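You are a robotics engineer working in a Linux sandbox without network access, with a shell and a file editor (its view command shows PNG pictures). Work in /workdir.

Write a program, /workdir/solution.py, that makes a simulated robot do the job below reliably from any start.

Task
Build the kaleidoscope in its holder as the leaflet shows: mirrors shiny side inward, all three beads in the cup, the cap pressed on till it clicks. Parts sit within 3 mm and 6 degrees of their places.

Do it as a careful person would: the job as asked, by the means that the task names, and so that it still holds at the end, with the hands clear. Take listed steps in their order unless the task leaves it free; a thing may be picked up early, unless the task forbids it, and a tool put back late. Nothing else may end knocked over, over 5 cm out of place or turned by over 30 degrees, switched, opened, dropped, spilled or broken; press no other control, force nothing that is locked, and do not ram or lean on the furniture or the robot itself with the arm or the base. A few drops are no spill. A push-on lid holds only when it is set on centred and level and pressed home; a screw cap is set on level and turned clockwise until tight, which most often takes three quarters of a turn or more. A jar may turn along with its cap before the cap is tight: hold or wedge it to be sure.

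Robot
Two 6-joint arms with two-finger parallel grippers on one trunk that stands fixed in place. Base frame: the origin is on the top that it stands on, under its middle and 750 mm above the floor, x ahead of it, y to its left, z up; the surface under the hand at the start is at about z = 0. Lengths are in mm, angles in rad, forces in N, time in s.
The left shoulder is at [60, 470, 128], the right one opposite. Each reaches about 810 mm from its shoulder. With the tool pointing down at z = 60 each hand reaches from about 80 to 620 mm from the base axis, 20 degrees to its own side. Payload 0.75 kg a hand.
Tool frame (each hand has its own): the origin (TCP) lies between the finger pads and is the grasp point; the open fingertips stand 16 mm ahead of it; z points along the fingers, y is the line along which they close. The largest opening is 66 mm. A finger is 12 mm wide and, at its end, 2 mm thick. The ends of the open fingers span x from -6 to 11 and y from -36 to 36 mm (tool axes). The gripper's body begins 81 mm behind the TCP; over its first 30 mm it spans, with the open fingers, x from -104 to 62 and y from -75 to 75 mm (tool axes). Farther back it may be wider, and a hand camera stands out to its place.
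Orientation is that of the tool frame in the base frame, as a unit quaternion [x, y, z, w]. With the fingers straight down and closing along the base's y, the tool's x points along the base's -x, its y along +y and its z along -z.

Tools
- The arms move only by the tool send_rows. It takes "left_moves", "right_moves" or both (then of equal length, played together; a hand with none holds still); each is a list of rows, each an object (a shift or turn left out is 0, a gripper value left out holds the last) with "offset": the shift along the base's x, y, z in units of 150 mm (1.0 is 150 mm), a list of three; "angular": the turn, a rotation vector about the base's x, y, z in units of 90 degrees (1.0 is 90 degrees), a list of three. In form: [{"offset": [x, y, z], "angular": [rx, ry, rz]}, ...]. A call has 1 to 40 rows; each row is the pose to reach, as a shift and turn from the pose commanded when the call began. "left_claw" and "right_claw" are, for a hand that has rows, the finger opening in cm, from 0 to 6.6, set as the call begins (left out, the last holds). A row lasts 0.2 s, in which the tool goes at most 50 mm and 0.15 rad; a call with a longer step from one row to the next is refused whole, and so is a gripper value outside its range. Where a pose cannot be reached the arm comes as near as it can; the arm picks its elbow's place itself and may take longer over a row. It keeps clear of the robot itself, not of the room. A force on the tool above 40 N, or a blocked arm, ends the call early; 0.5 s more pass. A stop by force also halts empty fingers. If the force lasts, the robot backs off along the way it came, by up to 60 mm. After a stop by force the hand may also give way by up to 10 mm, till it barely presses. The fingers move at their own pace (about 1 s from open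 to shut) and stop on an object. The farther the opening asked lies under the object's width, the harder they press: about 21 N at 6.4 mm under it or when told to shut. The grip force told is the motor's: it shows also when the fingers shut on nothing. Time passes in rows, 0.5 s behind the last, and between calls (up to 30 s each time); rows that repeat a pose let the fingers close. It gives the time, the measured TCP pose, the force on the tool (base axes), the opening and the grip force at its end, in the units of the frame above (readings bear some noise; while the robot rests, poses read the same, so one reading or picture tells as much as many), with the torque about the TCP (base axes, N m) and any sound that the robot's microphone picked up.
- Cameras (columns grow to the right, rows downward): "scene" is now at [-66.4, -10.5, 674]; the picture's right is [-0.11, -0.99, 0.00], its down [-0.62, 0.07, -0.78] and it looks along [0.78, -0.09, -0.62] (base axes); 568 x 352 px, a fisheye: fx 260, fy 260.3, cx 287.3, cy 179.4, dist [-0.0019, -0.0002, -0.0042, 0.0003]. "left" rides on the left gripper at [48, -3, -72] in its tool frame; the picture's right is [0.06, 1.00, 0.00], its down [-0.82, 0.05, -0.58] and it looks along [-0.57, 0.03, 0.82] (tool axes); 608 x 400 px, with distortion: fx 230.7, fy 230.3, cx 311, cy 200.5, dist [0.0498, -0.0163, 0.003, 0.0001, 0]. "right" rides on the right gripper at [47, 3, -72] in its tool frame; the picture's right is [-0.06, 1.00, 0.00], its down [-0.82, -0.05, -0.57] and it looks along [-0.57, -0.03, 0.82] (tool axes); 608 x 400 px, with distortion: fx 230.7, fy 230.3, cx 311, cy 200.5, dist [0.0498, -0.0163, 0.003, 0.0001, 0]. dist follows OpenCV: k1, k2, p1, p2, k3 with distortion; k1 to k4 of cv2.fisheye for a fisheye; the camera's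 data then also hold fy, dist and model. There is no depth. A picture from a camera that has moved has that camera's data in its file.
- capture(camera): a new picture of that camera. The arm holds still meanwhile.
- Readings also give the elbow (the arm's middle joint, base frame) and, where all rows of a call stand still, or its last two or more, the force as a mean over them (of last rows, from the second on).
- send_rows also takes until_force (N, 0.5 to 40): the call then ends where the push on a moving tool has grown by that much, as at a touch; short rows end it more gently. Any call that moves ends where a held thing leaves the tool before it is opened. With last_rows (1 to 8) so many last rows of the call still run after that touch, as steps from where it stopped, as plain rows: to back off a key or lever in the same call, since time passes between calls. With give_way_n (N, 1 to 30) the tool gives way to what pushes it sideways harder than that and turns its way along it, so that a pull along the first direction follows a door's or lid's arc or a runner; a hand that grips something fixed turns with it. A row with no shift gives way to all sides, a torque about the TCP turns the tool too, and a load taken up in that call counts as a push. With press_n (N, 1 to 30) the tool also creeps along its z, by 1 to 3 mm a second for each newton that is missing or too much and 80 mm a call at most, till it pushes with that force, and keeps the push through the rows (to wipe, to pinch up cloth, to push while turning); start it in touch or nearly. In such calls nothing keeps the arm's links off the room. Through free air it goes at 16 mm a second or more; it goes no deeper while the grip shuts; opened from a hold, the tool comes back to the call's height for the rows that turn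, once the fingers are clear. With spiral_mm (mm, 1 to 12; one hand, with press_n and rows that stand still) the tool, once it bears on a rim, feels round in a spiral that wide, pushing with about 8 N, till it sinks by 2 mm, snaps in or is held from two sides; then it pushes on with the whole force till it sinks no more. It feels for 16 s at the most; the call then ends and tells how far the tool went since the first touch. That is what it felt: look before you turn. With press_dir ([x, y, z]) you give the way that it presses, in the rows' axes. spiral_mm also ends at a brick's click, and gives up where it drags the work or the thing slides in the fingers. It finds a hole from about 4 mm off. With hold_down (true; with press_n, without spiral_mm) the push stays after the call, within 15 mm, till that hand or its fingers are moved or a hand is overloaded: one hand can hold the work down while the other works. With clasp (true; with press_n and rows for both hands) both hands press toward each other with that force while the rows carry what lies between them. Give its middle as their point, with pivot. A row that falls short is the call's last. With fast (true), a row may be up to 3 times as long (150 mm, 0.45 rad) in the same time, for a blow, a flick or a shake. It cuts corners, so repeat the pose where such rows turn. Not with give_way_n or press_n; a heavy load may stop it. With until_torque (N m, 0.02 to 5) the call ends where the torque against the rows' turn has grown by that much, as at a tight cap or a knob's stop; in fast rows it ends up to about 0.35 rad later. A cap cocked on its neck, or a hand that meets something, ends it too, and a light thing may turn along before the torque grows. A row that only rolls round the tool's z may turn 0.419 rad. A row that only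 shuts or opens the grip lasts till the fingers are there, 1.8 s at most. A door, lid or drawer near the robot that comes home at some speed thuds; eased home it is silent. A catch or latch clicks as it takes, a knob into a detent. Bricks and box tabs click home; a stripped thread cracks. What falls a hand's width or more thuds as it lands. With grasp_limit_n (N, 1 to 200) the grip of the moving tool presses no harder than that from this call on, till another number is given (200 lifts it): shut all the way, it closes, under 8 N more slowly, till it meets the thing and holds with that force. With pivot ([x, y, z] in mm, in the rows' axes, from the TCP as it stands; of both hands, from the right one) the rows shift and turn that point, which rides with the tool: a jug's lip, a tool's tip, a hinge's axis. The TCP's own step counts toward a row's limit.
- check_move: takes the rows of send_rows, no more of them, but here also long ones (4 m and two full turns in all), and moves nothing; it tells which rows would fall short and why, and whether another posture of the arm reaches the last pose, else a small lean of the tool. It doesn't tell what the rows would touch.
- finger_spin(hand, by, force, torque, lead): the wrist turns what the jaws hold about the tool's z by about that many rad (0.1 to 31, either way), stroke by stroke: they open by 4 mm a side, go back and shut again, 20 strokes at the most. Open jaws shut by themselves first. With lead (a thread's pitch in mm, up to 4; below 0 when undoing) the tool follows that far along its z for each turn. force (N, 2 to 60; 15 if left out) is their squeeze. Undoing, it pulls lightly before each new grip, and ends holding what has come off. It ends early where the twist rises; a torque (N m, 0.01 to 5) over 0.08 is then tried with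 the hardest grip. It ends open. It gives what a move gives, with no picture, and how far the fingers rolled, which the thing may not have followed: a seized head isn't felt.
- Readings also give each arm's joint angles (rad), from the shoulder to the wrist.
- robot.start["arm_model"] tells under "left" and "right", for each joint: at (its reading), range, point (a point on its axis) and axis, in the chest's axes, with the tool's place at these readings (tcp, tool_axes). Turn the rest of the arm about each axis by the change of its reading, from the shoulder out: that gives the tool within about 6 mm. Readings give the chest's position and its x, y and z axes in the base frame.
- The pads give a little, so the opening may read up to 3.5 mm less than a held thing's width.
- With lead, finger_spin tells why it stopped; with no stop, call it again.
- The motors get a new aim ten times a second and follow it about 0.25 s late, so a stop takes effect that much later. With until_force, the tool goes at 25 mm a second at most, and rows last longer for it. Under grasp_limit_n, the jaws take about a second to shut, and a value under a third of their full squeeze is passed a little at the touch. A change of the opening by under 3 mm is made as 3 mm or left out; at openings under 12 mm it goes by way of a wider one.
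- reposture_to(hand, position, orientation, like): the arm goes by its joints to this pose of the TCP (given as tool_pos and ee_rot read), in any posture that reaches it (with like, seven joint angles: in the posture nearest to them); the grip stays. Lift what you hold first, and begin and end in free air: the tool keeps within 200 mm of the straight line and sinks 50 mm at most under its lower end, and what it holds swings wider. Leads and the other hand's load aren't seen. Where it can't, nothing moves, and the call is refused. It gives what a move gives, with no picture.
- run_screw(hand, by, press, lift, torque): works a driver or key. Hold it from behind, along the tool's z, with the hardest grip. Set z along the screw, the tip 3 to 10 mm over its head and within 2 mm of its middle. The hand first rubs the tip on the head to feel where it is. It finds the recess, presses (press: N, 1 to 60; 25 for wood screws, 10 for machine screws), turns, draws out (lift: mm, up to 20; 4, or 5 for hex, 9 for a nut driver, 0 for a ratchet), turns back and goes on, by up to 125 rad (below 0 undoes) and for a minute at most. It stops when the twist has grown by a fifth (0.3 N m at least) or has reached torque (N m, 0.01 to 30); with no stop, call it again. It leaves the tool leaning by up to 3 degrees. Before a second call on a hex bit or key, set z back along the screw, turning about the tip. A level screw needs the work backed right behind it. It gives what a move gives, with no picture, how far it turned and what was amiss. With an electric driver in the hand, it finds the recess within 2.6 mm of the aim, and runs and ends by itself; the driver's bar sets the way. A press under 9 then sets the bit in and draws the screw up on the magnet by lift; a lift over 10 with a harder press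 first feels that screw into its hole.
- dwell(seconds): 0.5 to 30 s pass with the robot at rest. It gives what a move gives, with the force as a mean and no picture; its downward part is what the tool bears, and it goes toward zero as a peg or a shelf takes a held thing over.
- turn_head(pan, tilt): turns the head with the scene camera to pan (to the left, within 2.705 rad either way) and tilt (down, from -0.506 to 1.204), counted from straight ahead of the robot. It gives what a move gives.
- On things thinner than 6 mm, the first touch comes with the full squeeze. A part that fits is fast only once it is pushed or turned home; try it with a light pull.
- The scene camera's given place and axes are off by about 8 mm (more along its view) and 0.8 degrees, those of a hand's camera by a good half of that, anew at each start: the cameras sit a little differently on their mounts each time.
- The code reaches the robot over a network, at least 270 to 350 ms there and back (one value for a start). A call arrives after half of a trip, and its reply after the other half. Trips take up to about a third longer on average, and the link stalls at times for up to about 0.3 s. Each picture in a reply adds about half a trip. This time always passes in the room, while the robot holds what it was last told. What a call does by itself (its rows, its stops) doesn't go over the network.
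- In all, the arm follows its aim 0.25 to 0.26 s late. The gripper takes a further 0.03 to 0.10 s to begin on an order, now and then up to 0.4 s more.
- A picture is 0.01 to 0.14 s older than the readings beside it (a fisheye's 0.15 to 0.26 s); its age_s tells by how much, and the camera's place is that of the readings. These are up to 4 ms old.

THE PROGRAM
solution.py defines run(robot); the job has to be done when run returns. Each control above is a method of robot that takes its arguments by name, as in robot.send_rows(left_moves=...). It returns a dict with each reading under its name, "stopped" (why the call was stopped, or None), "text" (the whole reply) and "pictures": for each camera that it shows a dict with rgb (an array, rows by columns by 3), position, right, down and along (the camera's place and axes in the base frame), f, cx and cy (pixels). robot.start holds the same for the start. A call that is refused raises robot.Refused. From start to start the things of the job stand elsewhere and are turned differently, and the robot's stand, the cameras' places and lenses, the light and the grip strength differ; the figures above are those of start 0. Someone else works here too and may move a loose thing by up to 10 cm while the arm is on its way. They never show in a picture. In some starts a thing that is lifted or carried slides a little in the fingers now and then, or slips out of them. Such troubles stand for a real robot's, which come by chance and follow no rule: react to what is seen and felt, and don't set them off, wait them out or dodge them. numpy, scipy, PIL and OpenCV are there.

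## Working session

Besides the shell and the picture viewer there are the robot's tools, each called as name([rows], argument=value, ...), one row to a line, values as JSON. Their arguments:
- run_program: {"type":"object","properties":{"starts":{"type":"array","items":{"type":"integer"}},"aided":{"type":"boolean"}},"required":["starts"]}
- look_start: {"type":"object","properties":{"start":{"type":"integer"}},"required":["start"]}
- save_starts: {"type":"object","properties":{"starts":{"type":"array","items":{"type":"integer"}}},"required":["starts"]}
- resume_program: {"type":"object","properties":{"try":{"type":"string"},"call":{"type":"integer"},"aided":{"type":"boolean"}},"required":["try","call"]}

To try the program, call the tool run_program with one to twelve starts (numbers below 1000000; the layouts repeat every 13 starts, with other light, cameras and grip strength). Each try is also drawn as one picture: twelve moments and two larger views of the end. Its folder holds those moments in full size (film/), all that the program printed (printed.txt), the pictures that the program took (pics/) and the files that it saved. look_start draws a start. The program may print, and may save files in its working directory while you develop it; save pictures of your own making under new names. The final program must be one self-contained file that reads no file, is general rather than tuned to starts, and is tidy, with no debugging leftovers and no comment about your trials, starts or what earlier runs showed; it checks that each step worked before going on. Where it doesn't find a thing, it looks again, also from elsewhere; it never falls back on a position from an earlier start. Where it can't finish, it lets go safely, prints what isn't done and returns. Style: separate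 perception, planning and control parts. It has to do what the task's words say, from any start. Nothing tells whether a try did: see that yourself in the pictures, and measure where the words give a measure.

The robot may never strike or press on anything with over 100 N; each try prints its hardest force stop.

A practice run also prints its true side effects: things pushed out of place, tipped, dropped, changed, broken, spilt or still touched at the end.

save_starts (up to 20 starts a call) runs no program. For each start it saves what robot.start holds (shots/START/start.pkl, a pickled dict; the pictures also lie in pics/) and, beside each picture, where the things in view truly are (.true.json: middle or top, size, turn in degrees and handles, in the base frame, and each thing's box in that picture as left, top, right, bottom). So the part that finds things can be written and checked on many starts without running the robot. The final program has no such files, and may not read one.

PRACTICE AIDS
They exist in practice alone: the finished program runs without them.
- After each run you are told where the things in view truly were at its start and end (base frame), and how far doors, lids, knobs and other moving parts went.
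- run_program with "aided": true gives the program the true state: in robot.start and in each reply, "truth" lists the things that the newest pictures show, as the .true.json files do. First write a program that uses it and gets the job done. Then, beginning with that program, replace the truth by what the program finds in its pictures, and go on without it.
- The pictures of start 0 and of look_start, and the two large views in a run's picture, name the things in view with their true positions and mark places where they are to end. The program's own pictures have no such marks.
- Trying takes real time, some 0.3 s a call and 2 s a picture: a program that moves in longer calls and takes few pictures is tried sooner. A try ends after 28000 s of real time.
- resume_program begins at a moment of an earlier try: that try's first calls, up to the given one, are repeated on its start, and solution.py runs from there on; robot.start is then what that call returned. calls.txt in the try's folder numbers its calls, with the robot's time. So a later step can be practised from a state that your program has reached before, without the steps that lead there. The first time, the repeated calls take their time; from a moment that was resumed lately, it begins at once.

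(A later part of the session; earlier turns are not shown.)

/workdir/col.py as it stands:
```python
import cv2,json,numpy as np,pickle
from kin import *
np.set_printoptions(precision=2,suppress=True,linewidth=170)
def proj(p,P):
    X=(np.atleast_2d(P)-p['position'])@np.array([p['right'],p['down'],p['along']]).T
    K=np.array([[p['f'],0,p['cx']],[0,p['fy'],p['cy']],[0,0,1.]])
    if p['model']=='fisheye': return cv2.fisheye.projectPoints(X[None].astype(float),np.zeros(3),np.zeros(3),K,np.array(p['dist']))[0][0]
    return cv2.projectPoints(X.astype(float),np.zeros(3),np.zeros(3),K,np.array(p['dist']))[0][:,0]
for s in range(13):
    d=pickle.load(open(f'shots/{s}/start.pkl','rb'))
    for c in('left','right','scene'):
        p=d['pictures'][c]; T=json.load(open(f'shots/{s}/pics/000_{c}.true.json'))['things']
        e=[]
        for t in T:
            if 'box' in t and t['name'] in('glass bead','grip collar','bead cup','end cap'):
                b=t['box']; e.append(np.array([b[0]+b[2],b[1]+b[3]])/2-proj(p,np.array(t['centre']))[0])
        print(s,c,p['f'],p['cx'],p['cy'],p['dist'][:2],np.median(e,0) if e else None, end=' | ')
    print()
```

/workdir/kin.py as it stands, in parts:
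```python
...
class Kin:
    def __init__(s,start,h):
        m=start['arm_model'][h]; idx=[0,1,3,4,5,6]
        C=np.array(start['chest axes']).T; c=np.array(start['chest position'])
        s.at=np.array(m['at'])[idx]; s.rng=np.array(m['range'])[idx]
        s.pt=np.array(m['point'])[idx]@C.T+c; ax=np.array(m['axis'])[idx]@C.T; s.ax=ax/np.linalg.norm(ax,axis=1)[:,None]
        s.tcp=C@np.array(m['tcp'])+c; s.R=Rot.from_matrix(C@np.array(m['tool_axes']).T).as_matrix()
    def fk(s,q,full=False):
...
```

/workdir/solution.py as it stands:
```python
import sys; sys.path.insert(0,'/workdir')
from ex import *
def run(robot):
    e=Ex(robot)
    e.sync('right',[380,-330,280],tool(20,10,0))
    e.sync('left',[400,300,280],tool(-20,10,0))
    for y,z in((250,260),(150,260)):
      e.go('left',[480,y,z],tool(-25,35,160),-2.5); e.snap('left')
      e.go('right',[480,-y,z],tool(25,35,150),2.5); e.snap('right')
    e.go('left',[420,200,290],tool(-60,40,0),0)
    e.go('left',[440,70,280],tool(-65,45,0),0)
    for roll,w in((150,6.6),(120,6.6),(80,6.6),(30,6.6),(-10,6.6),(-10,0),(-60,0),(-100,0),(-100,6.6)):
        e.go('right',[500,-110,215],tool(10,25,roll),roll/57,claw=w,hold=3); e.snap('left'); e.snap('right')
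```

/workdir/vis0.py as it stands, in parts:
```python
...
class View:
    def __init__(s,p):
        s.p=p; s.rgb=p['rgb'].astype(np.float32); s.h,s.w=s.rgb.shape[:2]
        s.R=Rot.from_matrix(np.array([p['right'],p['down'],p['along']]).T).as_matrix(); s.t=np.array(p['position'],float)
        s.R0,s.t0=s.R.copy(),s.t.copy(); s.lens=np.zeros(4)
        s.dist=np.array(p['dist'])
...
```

View /workdir/v/a.png

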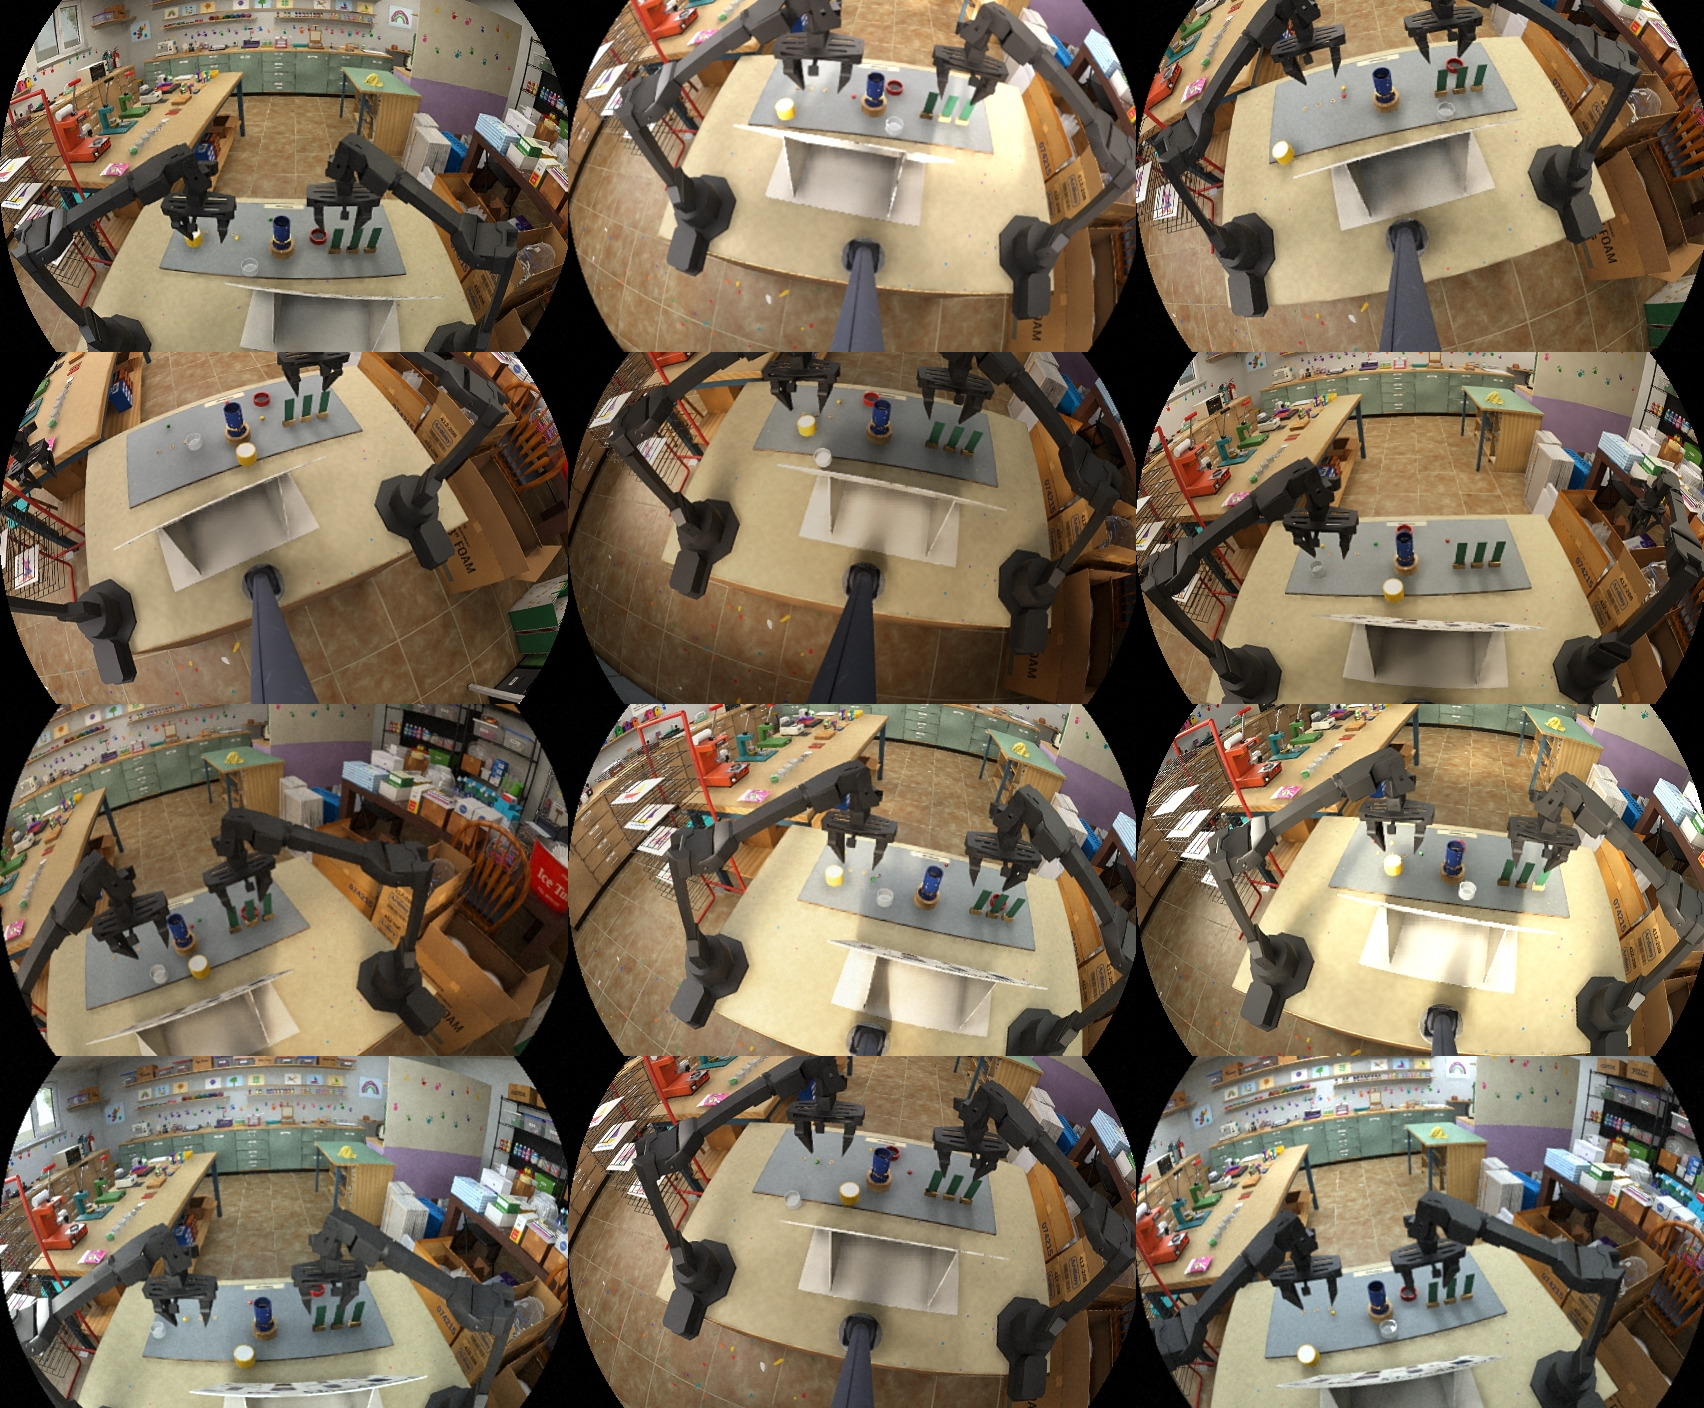

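View /workdir/v/b.png

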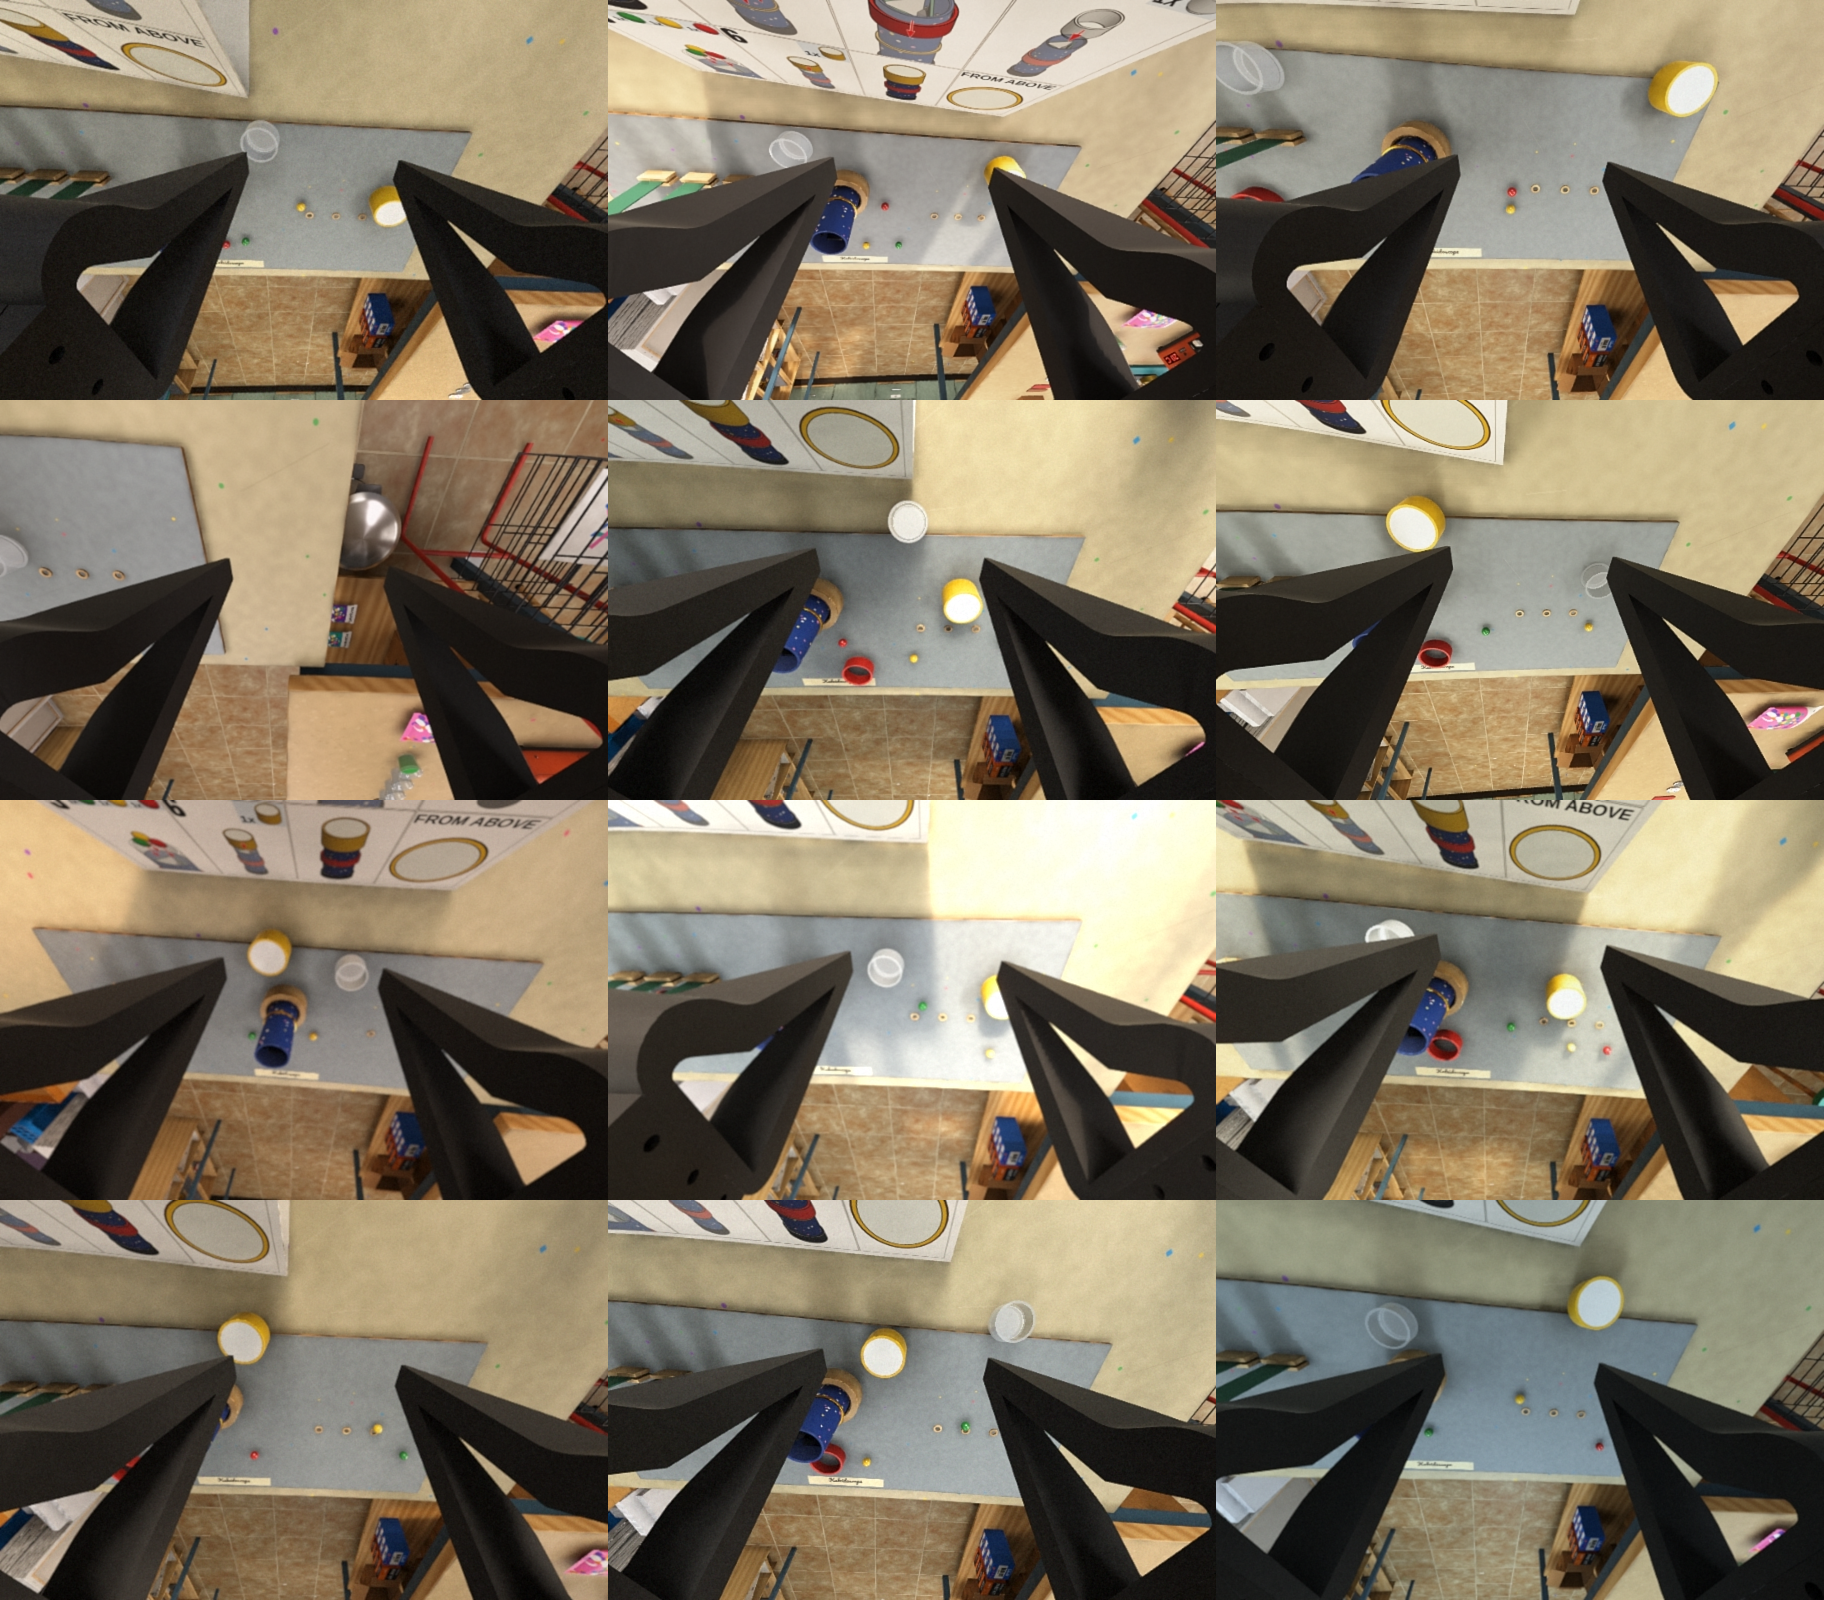

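```bash
mkdir -p /workdir/src /workdir/old; cd /workdir; df -h . | tail -1; mv an*.py col.py ex.py vis0.py kin.py poses.pkl old/ 
cat > src/a_head.py <<'EOF'
"""Builds the kaleidoscope: three mirrors, the collar, the cup, three beads and the cap.

All planning is done in the board's frame: the origin lies on the table under the tube's
axis, x points away from the robot, z up. Lengths are in mm, poses are 4 x 4 matrices.
Both arms are calibrated against the board from their own pictures while they work.
"""
import heapq
import itertools
from collections import namedtuple

import cv2
import numpy as np
from scipy.spatial.transform import Rotation

# ======================================================================================
# The kit
# ======================================================================================

BOARD_X, BOARD_Y, BOARD_TOP = (-110.0, 230.0), (-400.0, 400.0), 9.0
LABEL_X, LABEL_Y = (199.7, 223.3), (-76.0, 76.0)
RINGS, RING_RADIUS, RING_TOP = ((60.0, 170.3), (60.0, 220.3), (60.0, 270.3)), 7.3, 12.0
HOLDER_RADIUS, HOLDER_TOP = 40.0, 43.0
TUBE_RADIUS, TUBE_BORE, TUBE_TOP = 25.0, 22.0, 141.0
STANDS = ((-11.0, -170.0), (-11.0, -230.0), (-11.0, -290.0))
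MIRROR_SIZE = np.array([2.0, 30.0, 116.0])
SLOT_FACINGS, SLOT_APOTHEM, SEATED_TOP = (-60.0, 60.0, 180.0), 11.7, 128.0
LEAFLET_WIDTH, LEAFLET_HEIGHT, LEAFLET_LEAN = 420.0, 265.0, 25.0
BEADS = ('red bead', 'yellow bead', 'green bead')
BEAD_RADIUS = 8.0
RADIUS = {'collar': 29.5, 'cup': 25.0, 'cap': 29.0, **dict.fromkeys(BEADS, BEAD_RADIUS)}
HEIGHT = {'collar': 22.0, 'cup': 35.0, 'cap': 41.0, **dict.fromkeys(BEADS, 2 * BEAD_RADIUS)}

SIDES = {'left': 1, 'right': -1}
FULL_OPENING = 66.0


class Trouble(Exception):
    """A step did not work out."""
EOF
cat > src/b_geometry.py <<'EOF'
# ======================================================================================
# Geometry and kinematics
# ======================================================================================

X, Y, Z = np.eye(3)


def unit(vector):
    return vector / (np.linalg.norm(vector, axis=-1, keepdims=True) + 1e-12)


def ramp(value, low, high):
    """Goes from 0 at low to 1 at high."""
    return np.clip((value - low) / (high - low), 0, 1)


def shift(offset):
    offset = np.asarray(offset, float)
    pose = np.tile(np.eye(4), offset.shape[:-1] + (1, 1))
    pose[..., :3, 3] = offset
    return pose


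def about(axis, angle):
    """The turn about the coordinate axis of that number."""
    cos, sin = np.cos(angle), np.sin(angle)
    pose = np.tile(np.eye(4), np.shape(angle) + (1, 1))
    i, j = (axis + 1) % 3, (axis + 2) % 3
    pose[..., i, i], pose[..., i, j], pose[..., j, i], pose[..., j, j] = cos, -sin, sin, cos
    return pose


def yawed(degrees):
    return about(2, np.radians(degrees))


def from_twist(twist):
    """The pose of a shift and a rotation vector."""
    twist = np.asarray(twist, float)
    pose = shift(twist[..., :3])
    turn = Rotation.from_rotvec(twist[..., 3:].reshape(-1, 3)).as_matrix()
    pose[..., :3, :3] = turn.reshape(twist.shape[:-1] + (3, 3))
    return pose


def to_twist(pose):
    turn = Rotation.from_matrix(pose[..., :3, :3].reshape(-1, 3, 3)).as_rotvec()
    return np.concatenate([pose[..., :3, 3], turn.reshape(pose.shape[:-2] + (3,))], -1)


def inverse(pose):
    return np.linalg.inv(pose)


def place(pose, points):
    """Carries points (n x 3) by one pose or by many."""
    return points @ np.swapaxes(pose[..., :3, :3], -1, -2) + pose[..., None, :3, 3]


def origin(pose):
    return pose[..., :3, 3]


def tilt_of(pose):
    """Degrees between a pose's z and the vertical."""
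    return np.degrees(np.arccos(np.clip(pose[..., 2, 2], -1, 1)))


def pointing(heading, lean, roll=0.0):
    """Turn of a tool whose fingers lean from straight down toward a heading (degrees)."""
    return yawed(heading) @ about(1, np.pi - np.radians(lean)) @ yawed(roll)


def grid(*axes):
    """All combinations of the values, one array for each axis."""
    return [values.ravel() for values in np.meshgrid(*axes, indexing='ij')]


JOINT_AXES = (2, 1, 1, 0, 1, 0)
UPPER_ARM, FOREARM, HAND = np.array([59.55, 0.0, 300.0]), 300.0, 199.7
LINK_SHIFTS = shift([0 * X, 0 * X, UPPER_ARM, 0 * X, FOREARM * X, 0 * X])
WRIST_TO_TOOL = shift(HAND * X) @ about(1, np.pi / 2)
STRAIGHT_ELBOW = -np.arctan2(UPPER_ARM[2], UPPER_ARM[0])
LINK_WEIGHTS = np.array([0.0, 7.8, 4.9, 2.9, 2.0, 6.9])


def link_frames(joints):
    """The frames of the six links and of the tool, seen from the shoulder."""
    frames, frame = [], np.eye(4)
    for i, axis in enumerate(JOINT_AXES):
        frame = frame @ LINK_SHIFTS[i] @ about(axis, joints[..., i])
        frames.append(frame)
    return np.stack(frames + [frame @ WRIST_TO_TOOL], -3)


def forward(joints):
    return link_frames(joints)[..., -1, :, :]


def joint_axes(frames):
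    return np.stack([frames[..., i, :3, axis] for i, axis in enumerate(JOINT_AXES)], -2)


def jacobian(joints, point=None):
    """Shift of a point on the tool and turn of the tool for each joint (6 x 6)."""
    frames = link_frames(joints)
    spot = origin(frames[-1]) if point is None else place(frames[-1], point[None])[0]
    axes = joint_axes(frames)
    return np.vstack([np.cross(axes, spot - origin(frames[:6])).T, axes.T])


def gravity_torques(joints):
    """The arm's weight on each joint, in N m."""
    frames = link_frames(joints)
    points = origin(frames)
    middles = (points[..., :-1, :] + points[..., 1:, :]) / 2
    beyond = np.triu(np.ones((6, 6))) * LINK_WEIGHTS
    moments = beyond @ middles - beyond.sum(1)[:, None] * points[..., :6, :]
    return (np.cross(moments, -Z) * joint_axes(frames)).sum(-1) / 1000


def backward(pose):
    """Joint angles for a tool pose, elbow up and wrist bent down; NaN out of reach."""
    wrist = origin(pose) - HAND * pose[..., :3, 2]
    upper, span = np.linalg.norm(UPPER_ARM), np.linalg.norm(wrist, axis=-1)
    rise = np.arcsin(wrist[..., 2] / span)
    with np.errstate(invalid='ignore'):
        at_shoulder = np.arccos((upper ** 2 + span ** 2 - FOREARM ** 2) / (2 * upper * span))
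        at_wrist = np.arccos((FOREARM ** 2 + span ** 2 - upper ** 2) / (2 * FOREARM * span))
    waist = np.arctan2(wrist[..., 1], wrist[..., 0])
    shoulder = -STRAIGHT_ELBOW - rise - at_shoulder
    elbow = at_wrist - rise - shoulder
    rest = about(1, -shoulder - elbow) @ about(2, -waist) @ pose @ about(1, -np.pi / 2)
    return np.stack([waist, shoulder, elbow,
                     np.arctan2(rest[..., 1, 0], -rest[..., 2, 0]),
                     np.arccos(np.clip(rest[..., 0, 0], -1, 1)),
                     np.arctan2(rest[..., 0, 1], rest[..., 0, 2])], -1)


def camera_pose(picture):
    """The pose that a picture gives for its camera: x right, y down, z along the view."""
    pose = shift(picture['position'])
    axes = np.column_stack([picture['right'], picture['down'], picture['along']])
    pose[:3, :3] = Rotation.from_matrix(axes).as_matrix()
    return pose


class ArmModel:
    """One arm's kinematics, with the errors that make its true pose differ from the reading."""

    LIVE = [0, 1, 3, 4, 5, 6]
    BASE, OFFSETS, FLEX, MOUNT, LENS = (slice(0, 6), slice(6, 12), slice(12, 18),
                                        slice(18, 24), slice(24, 27))
    SPREAD = np.array([12, 12, 3, 0.008, 0.008, 0.02,
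                       0.012, 0.012, 0.012, 0.045, 0.045, 0.045,
                       1e-6, 0.004, 0.005, 0.01, 0.012, 1e-6,
                       4, 4, 4, 0.006, 0.006, 0.006,
                       0.004, 0.7, 0.7])

    def __init__(self, start, side):
        data = start['arm_model'][side]
        self.side = side
        self.shoulder = shift(np.array(start['chest position']) + data['point'][1])
        tool = shift(np.array(data['tcp']) - data['point'][1])
        tool[:3, :3] = Rotation.from_matrix(np.transpose(data['tool_axes'])).as_matrix()
        joints = backward(tool)
        given_axes = np.array(data['axis'])[self.LIVE]
        self.signs = np.sign((joint_axes(link_frames(joints)) * given_axes).sum(1))
        self.zeros = joints - self.signs * np.array(data['at'])[self.LIVE]
        ranges = self.signs[:, None] * np.array(data['range'])[self.LIVE] + self.zeros[:, None]
        self.low = np.maximum(ranges.min(1) + 0.07, [-2, -2, STRAIGHT_ELBOW + 0.2, -1.9, 0.3, -4])
        self.high = np.minimum(ranges.max(1) - 0.07, [2, 2, 2, 1.9, 3, 4])
        tool = self.shoulder @ forward(self.read(start))
        self.given_mount = inverse(tool) @ camera_pose(start['pictures'][side])
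        self.base = self.shoulder
        self.errors = np.zeros(len(self.SPREAD))

    def read(self, reply):
        """Joint angles from a reply, sharpened by its finer reading of the tool's place."""
        joints = self.signs * np.array(reply[f'{self.side}_joint angles'])[self.LIVE] + self.zeros
        miss = reply[f'{self.side}_tool_pos'] - origin(self.shoulder @ forward(joints))
        lever = jacobian(joints)[:3]
        return joints + lever.T @ np.linalg.solve(lever @ lever.T + 1e5 * np.eye(3), miss)

    def read_picture(self, picture):
        """Joint angles at which a picture of this arm's camera was taken."""
        return backward(inverse(self.shoulder) @ camera_pose(picture) @ inverse(self.given_mount))

    def as_read(self, joints):
        return [float(angle) for angle in np.insert((joints - self.zeros) * self.signs, 2, 0)]

    def bend(self, joints, errors):
        return errors[..., self.OFFSETS] + errors[..., self.FLEX] * gravity_torques(joints)

    def frames(self, joints):
        """True poses of the links and the tool."""
        base = self.base @ from_twist(self.errors[self.BASE])
        return base @ link_frames(joints + self.bend(joints, self.errors))

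    def tool(self, joints):
        return self.frames(joints)[..., -1, :, :]

    def mount(self, errors=None):
        """True pose of the camera on the tool."""
        errors = self.errors if errors is None else errors
        return self.given_mount @ from_twist(errors[..., self.MOUNT])

    def camera(self, joints, errors=None):
        errors = self.errors if errors is None else errors
        base = self.base @ from_twist(errors[..., self.BASE])
        return base @ forward(joints + self.bend(joints, errors)) @ self.mount(errors)

    def solve(self, pose):
        """Joint readings at which the tool truly has this pose; NaN where there are none."""
        true = backward(inverse(self.base @ from_twist(self.errors[self.BASE])) @ pose)
        joints = true - self.bend(true - self.errors[self.OFFSETS], self.errors)
        with np.errstate(invalid='ignore'):
            within = ((joints >= self.low) & (joints <= self.high)).all(-1)
        return np.where(within[..., None], joints, np.nan)

    def room(self, joints):
        """Radians left to the nearest joint limit."""
        return np.minimum(joints - self.low, self.high - joints).min(-1)
EOF
cat > build.py <<'EOF'
"""python3 build.py [final | devfile]  -> lib.py (dev lines kept) and solution.py"""
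import glob,sys,re
def source(dev):
    out=[]
    for f in sorted(glob.glob('/workdir/src/?_*.py')):
        L=open(f).read().rstrip('\n').split('\n')
        if not dev: L=[l for l in L if not l.rstrip().endswith('#D')]
        out.append('\n'.join(L))
    return '\n\n\n'.join(out)+'\n'
open('/workdir/lib.py','w').write(source(True))
if len(sys.argv)>1:
    if sys.argv[1]=='final': open('/workdir/solution.py','w').write(source(False))
    else: open('/workdir/solution.py','w').write(source(True)+'\n\n'+open('/workdir/devtail.py').read()+'\n'+open(sys.argv[1]).read())
EOF
python3 build.py; cat > t1.py <<'EOF'
from lib import *
import pickle
np.set_printoptions(precision=2,suppress=True,linewidth=170)
for run in('005_start0','005_start5'):
  st,mv=pickle.load(open(f'runs/{run}/mv.pkl','rb'))
  for side in SIDES:
    m=ArmModel(st,side); print(m.signs,m.zeros*1000,m.low,m.high,to_twist(m.given_mount))
    D=[];E=[]
    for h,q0,q1,r in mv:
        if h!=side: continue
        q=m.read(r); T=m.shoulder@forward(q)
        D.append(np.r_[origin(T)-r[h+'_tool_pos'],1000*to_twist(inverse(T)@from_twist(np.r_[0,0,0,Rotation.from_quat(r[h+'_ee_rot']).as_rotvec()]))[3:],1000*(backward(forward(q))-q)])
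        a=m.signs*q1+m.zeros; d=m.signs*(q1-q0)
        E.append((a-q,d,gravity_torques(q)))
    print(np.mean(D,0),np.std(D,0))
    lag,d,g=map(np.array,zip(*E))
    for j in range(6):
        k=np.abs(d[:,j])>0.06
        A=np.c_[g[k,j],np.sign(d[k,j]),np.sign(d[k,j])*np.abs(g[k,j])]
        if j in(0,3,5): A=A[:,:2]
        x=np.linalg.lstsq(A,lag[k,j]*1000,rcond=None)[0]; print('  ',j,k.sum(),x,'res',np.std(A@x-lag[k,j]*1000).round(1),'tau',g[k,j].min().round(1),g[k,j].max().round(1))
EOF
python3 t1.py
```

```text
/dev/vda        252G  1.8G   80G   3% /
[-1.  1.  1. -1.  1. -1.] [   -0.05    -0.24 -1570.31     0.78    -0.78    -0.54] [-2.   -1.75 -1.17 -1.9   0.3  -2.98] [2.   1.15 1.47 1.9  2.13 2.98] [ 48.12  -3.26 -72.01  -0.49  -0.46   1.46]
[ 0.04  0.12 -0.01  0.19 -1.48 -1.    0.    0.   -0.   -0.    0.   -0.  ] [0.09 0.1  0.07 0.86 0.96 1.05 0.   0.   0.   0.   0.   0.  ]
   0 20 [0.   3.57] res 2.8 tau 0.0 0.0
   1 19 [-2.92  5.07  1.47] res 2.9 tau 2.9 8.1
   2 22 [ -3.31  57.82 -13.81] res 4.9 tau 2.9 3.6
   3 21 [-1.93  4.96] res 3.4 tau -0.1 0.1
   4 25 [-9.06  5.76 -4.14] res 3.9 tau 0.0 0.5
   5 28 [-0.    6.35] res 3.5 tau -0.0 0.0
[1. 1. 1. 1. 1. 1.] [    0.33    -0.16 -1570.74    -0.7     -0.4      0.72] [-2.   -1.75 -1.17 -1.9   0.3  -2.98] [2.   1.15 1.47 1.9  2.13 2.99] [ 47.66   2.13 -71.25  -0.47  -0.5    1.57]
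[ 0.16  0.11 -0.02  0.6  -0.72  0.54  0.    0.   -0.   -0.    0.    0.  ] [0.1  0.09 0.07 1.07 0.84 1.07 0.   0.   0.   0.   0.   0.  ]
   0 17 [0.   1.95] res 2.4 tau 0.0 0.0
   1 18 [-2.92  7.42  0.9 ] res 3.3 tau 3.8 8.2
   2 20 [ -3.6  -47.15  17.45] res 5.2 tau 3.0 3.5
   3 19 [-20.15   4.07] res 2.9 tau -0.2 -0.0
   4 24 [-8.99  0.15 15.17] res 3.2 tau -0.0 0.4
   5 20 [0.   6.87] res 2.0 tau -0.0 0.0
[-1.  1.  1. -1.  1. -1.] [   -0.14    -0.25 -1570.67     0.65    -0.42    -0.89] [-2.   -1.75 -1.17 -1.9   0.3  -2.99] [2.   1.15 1.47 1.9  2.13 2.98] [ 47.22  -2.4  -71.38  -0.49  -0.46   1.46]
[ 0.03  0.01  0.03 -0.39 -0.77 -0.68  0.    0.   -0.   -0.    0.    0.  ] [0.11 0.1  0.07 0.93 1.   1.04 0.   0.   0.   0.   0.   0.  ]
   0 20 [0.   2.66] res 2.4 tau 0.0 0.0
   1 19 [-2.86 11.34  0.16] res 3.5 tau 2.9 8.1
   2 22 [ -3.28  46.   -10.59] res 6.3 tau 2.9 3.6
   3 21 [-19.58   4.97] res 2.7 tau -0.1 0.1
   4 25 [-9.4   5.57 -3.8 ] res 4.6 tau 0.0 0.5
   5 28 [-0.    6.12] res 3.7 tau -0.0 0.0
[1. 1. 1. 1. 1. 1.] [    0.25    -0.41 -1570.04    -0.62    -0.93     0.71] [-2.   -1.75 -1.17 -1.9   0.3  -2.98] [2.   1.15 1.47 1.9  2.13 2.99] [ 47.85   2.91 -71.6   -0.47  -0.5    1.57]
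[-0.02  0.03  0.02  0.2  -0.78  0.48  0.    0.   -0.   -0.    0.    0.  ] [0.12 0.11 0.08 0.79 1.   1.13 0.   0.   0.   0.   0.   0.  ]
   0 15 [0.   2.27] res 3.4 tau 0.0 0.0
   1 18 [-2.56 12.7   0.34] res 3.0 tau 3.9 8.2
   2 20 [ -4.93 -76.59  27.31] res 6.2 tau 3.0 3.5
   3 17 [-14.11   5.36] res 3.9 tau -0.2 -0.0
   4 24 [-4.21  0.62 19.48] res 4.9 tau -0.0 0.4
   5 20 [-0.    6.37] res 5.4 tau -0.0 0.0
```

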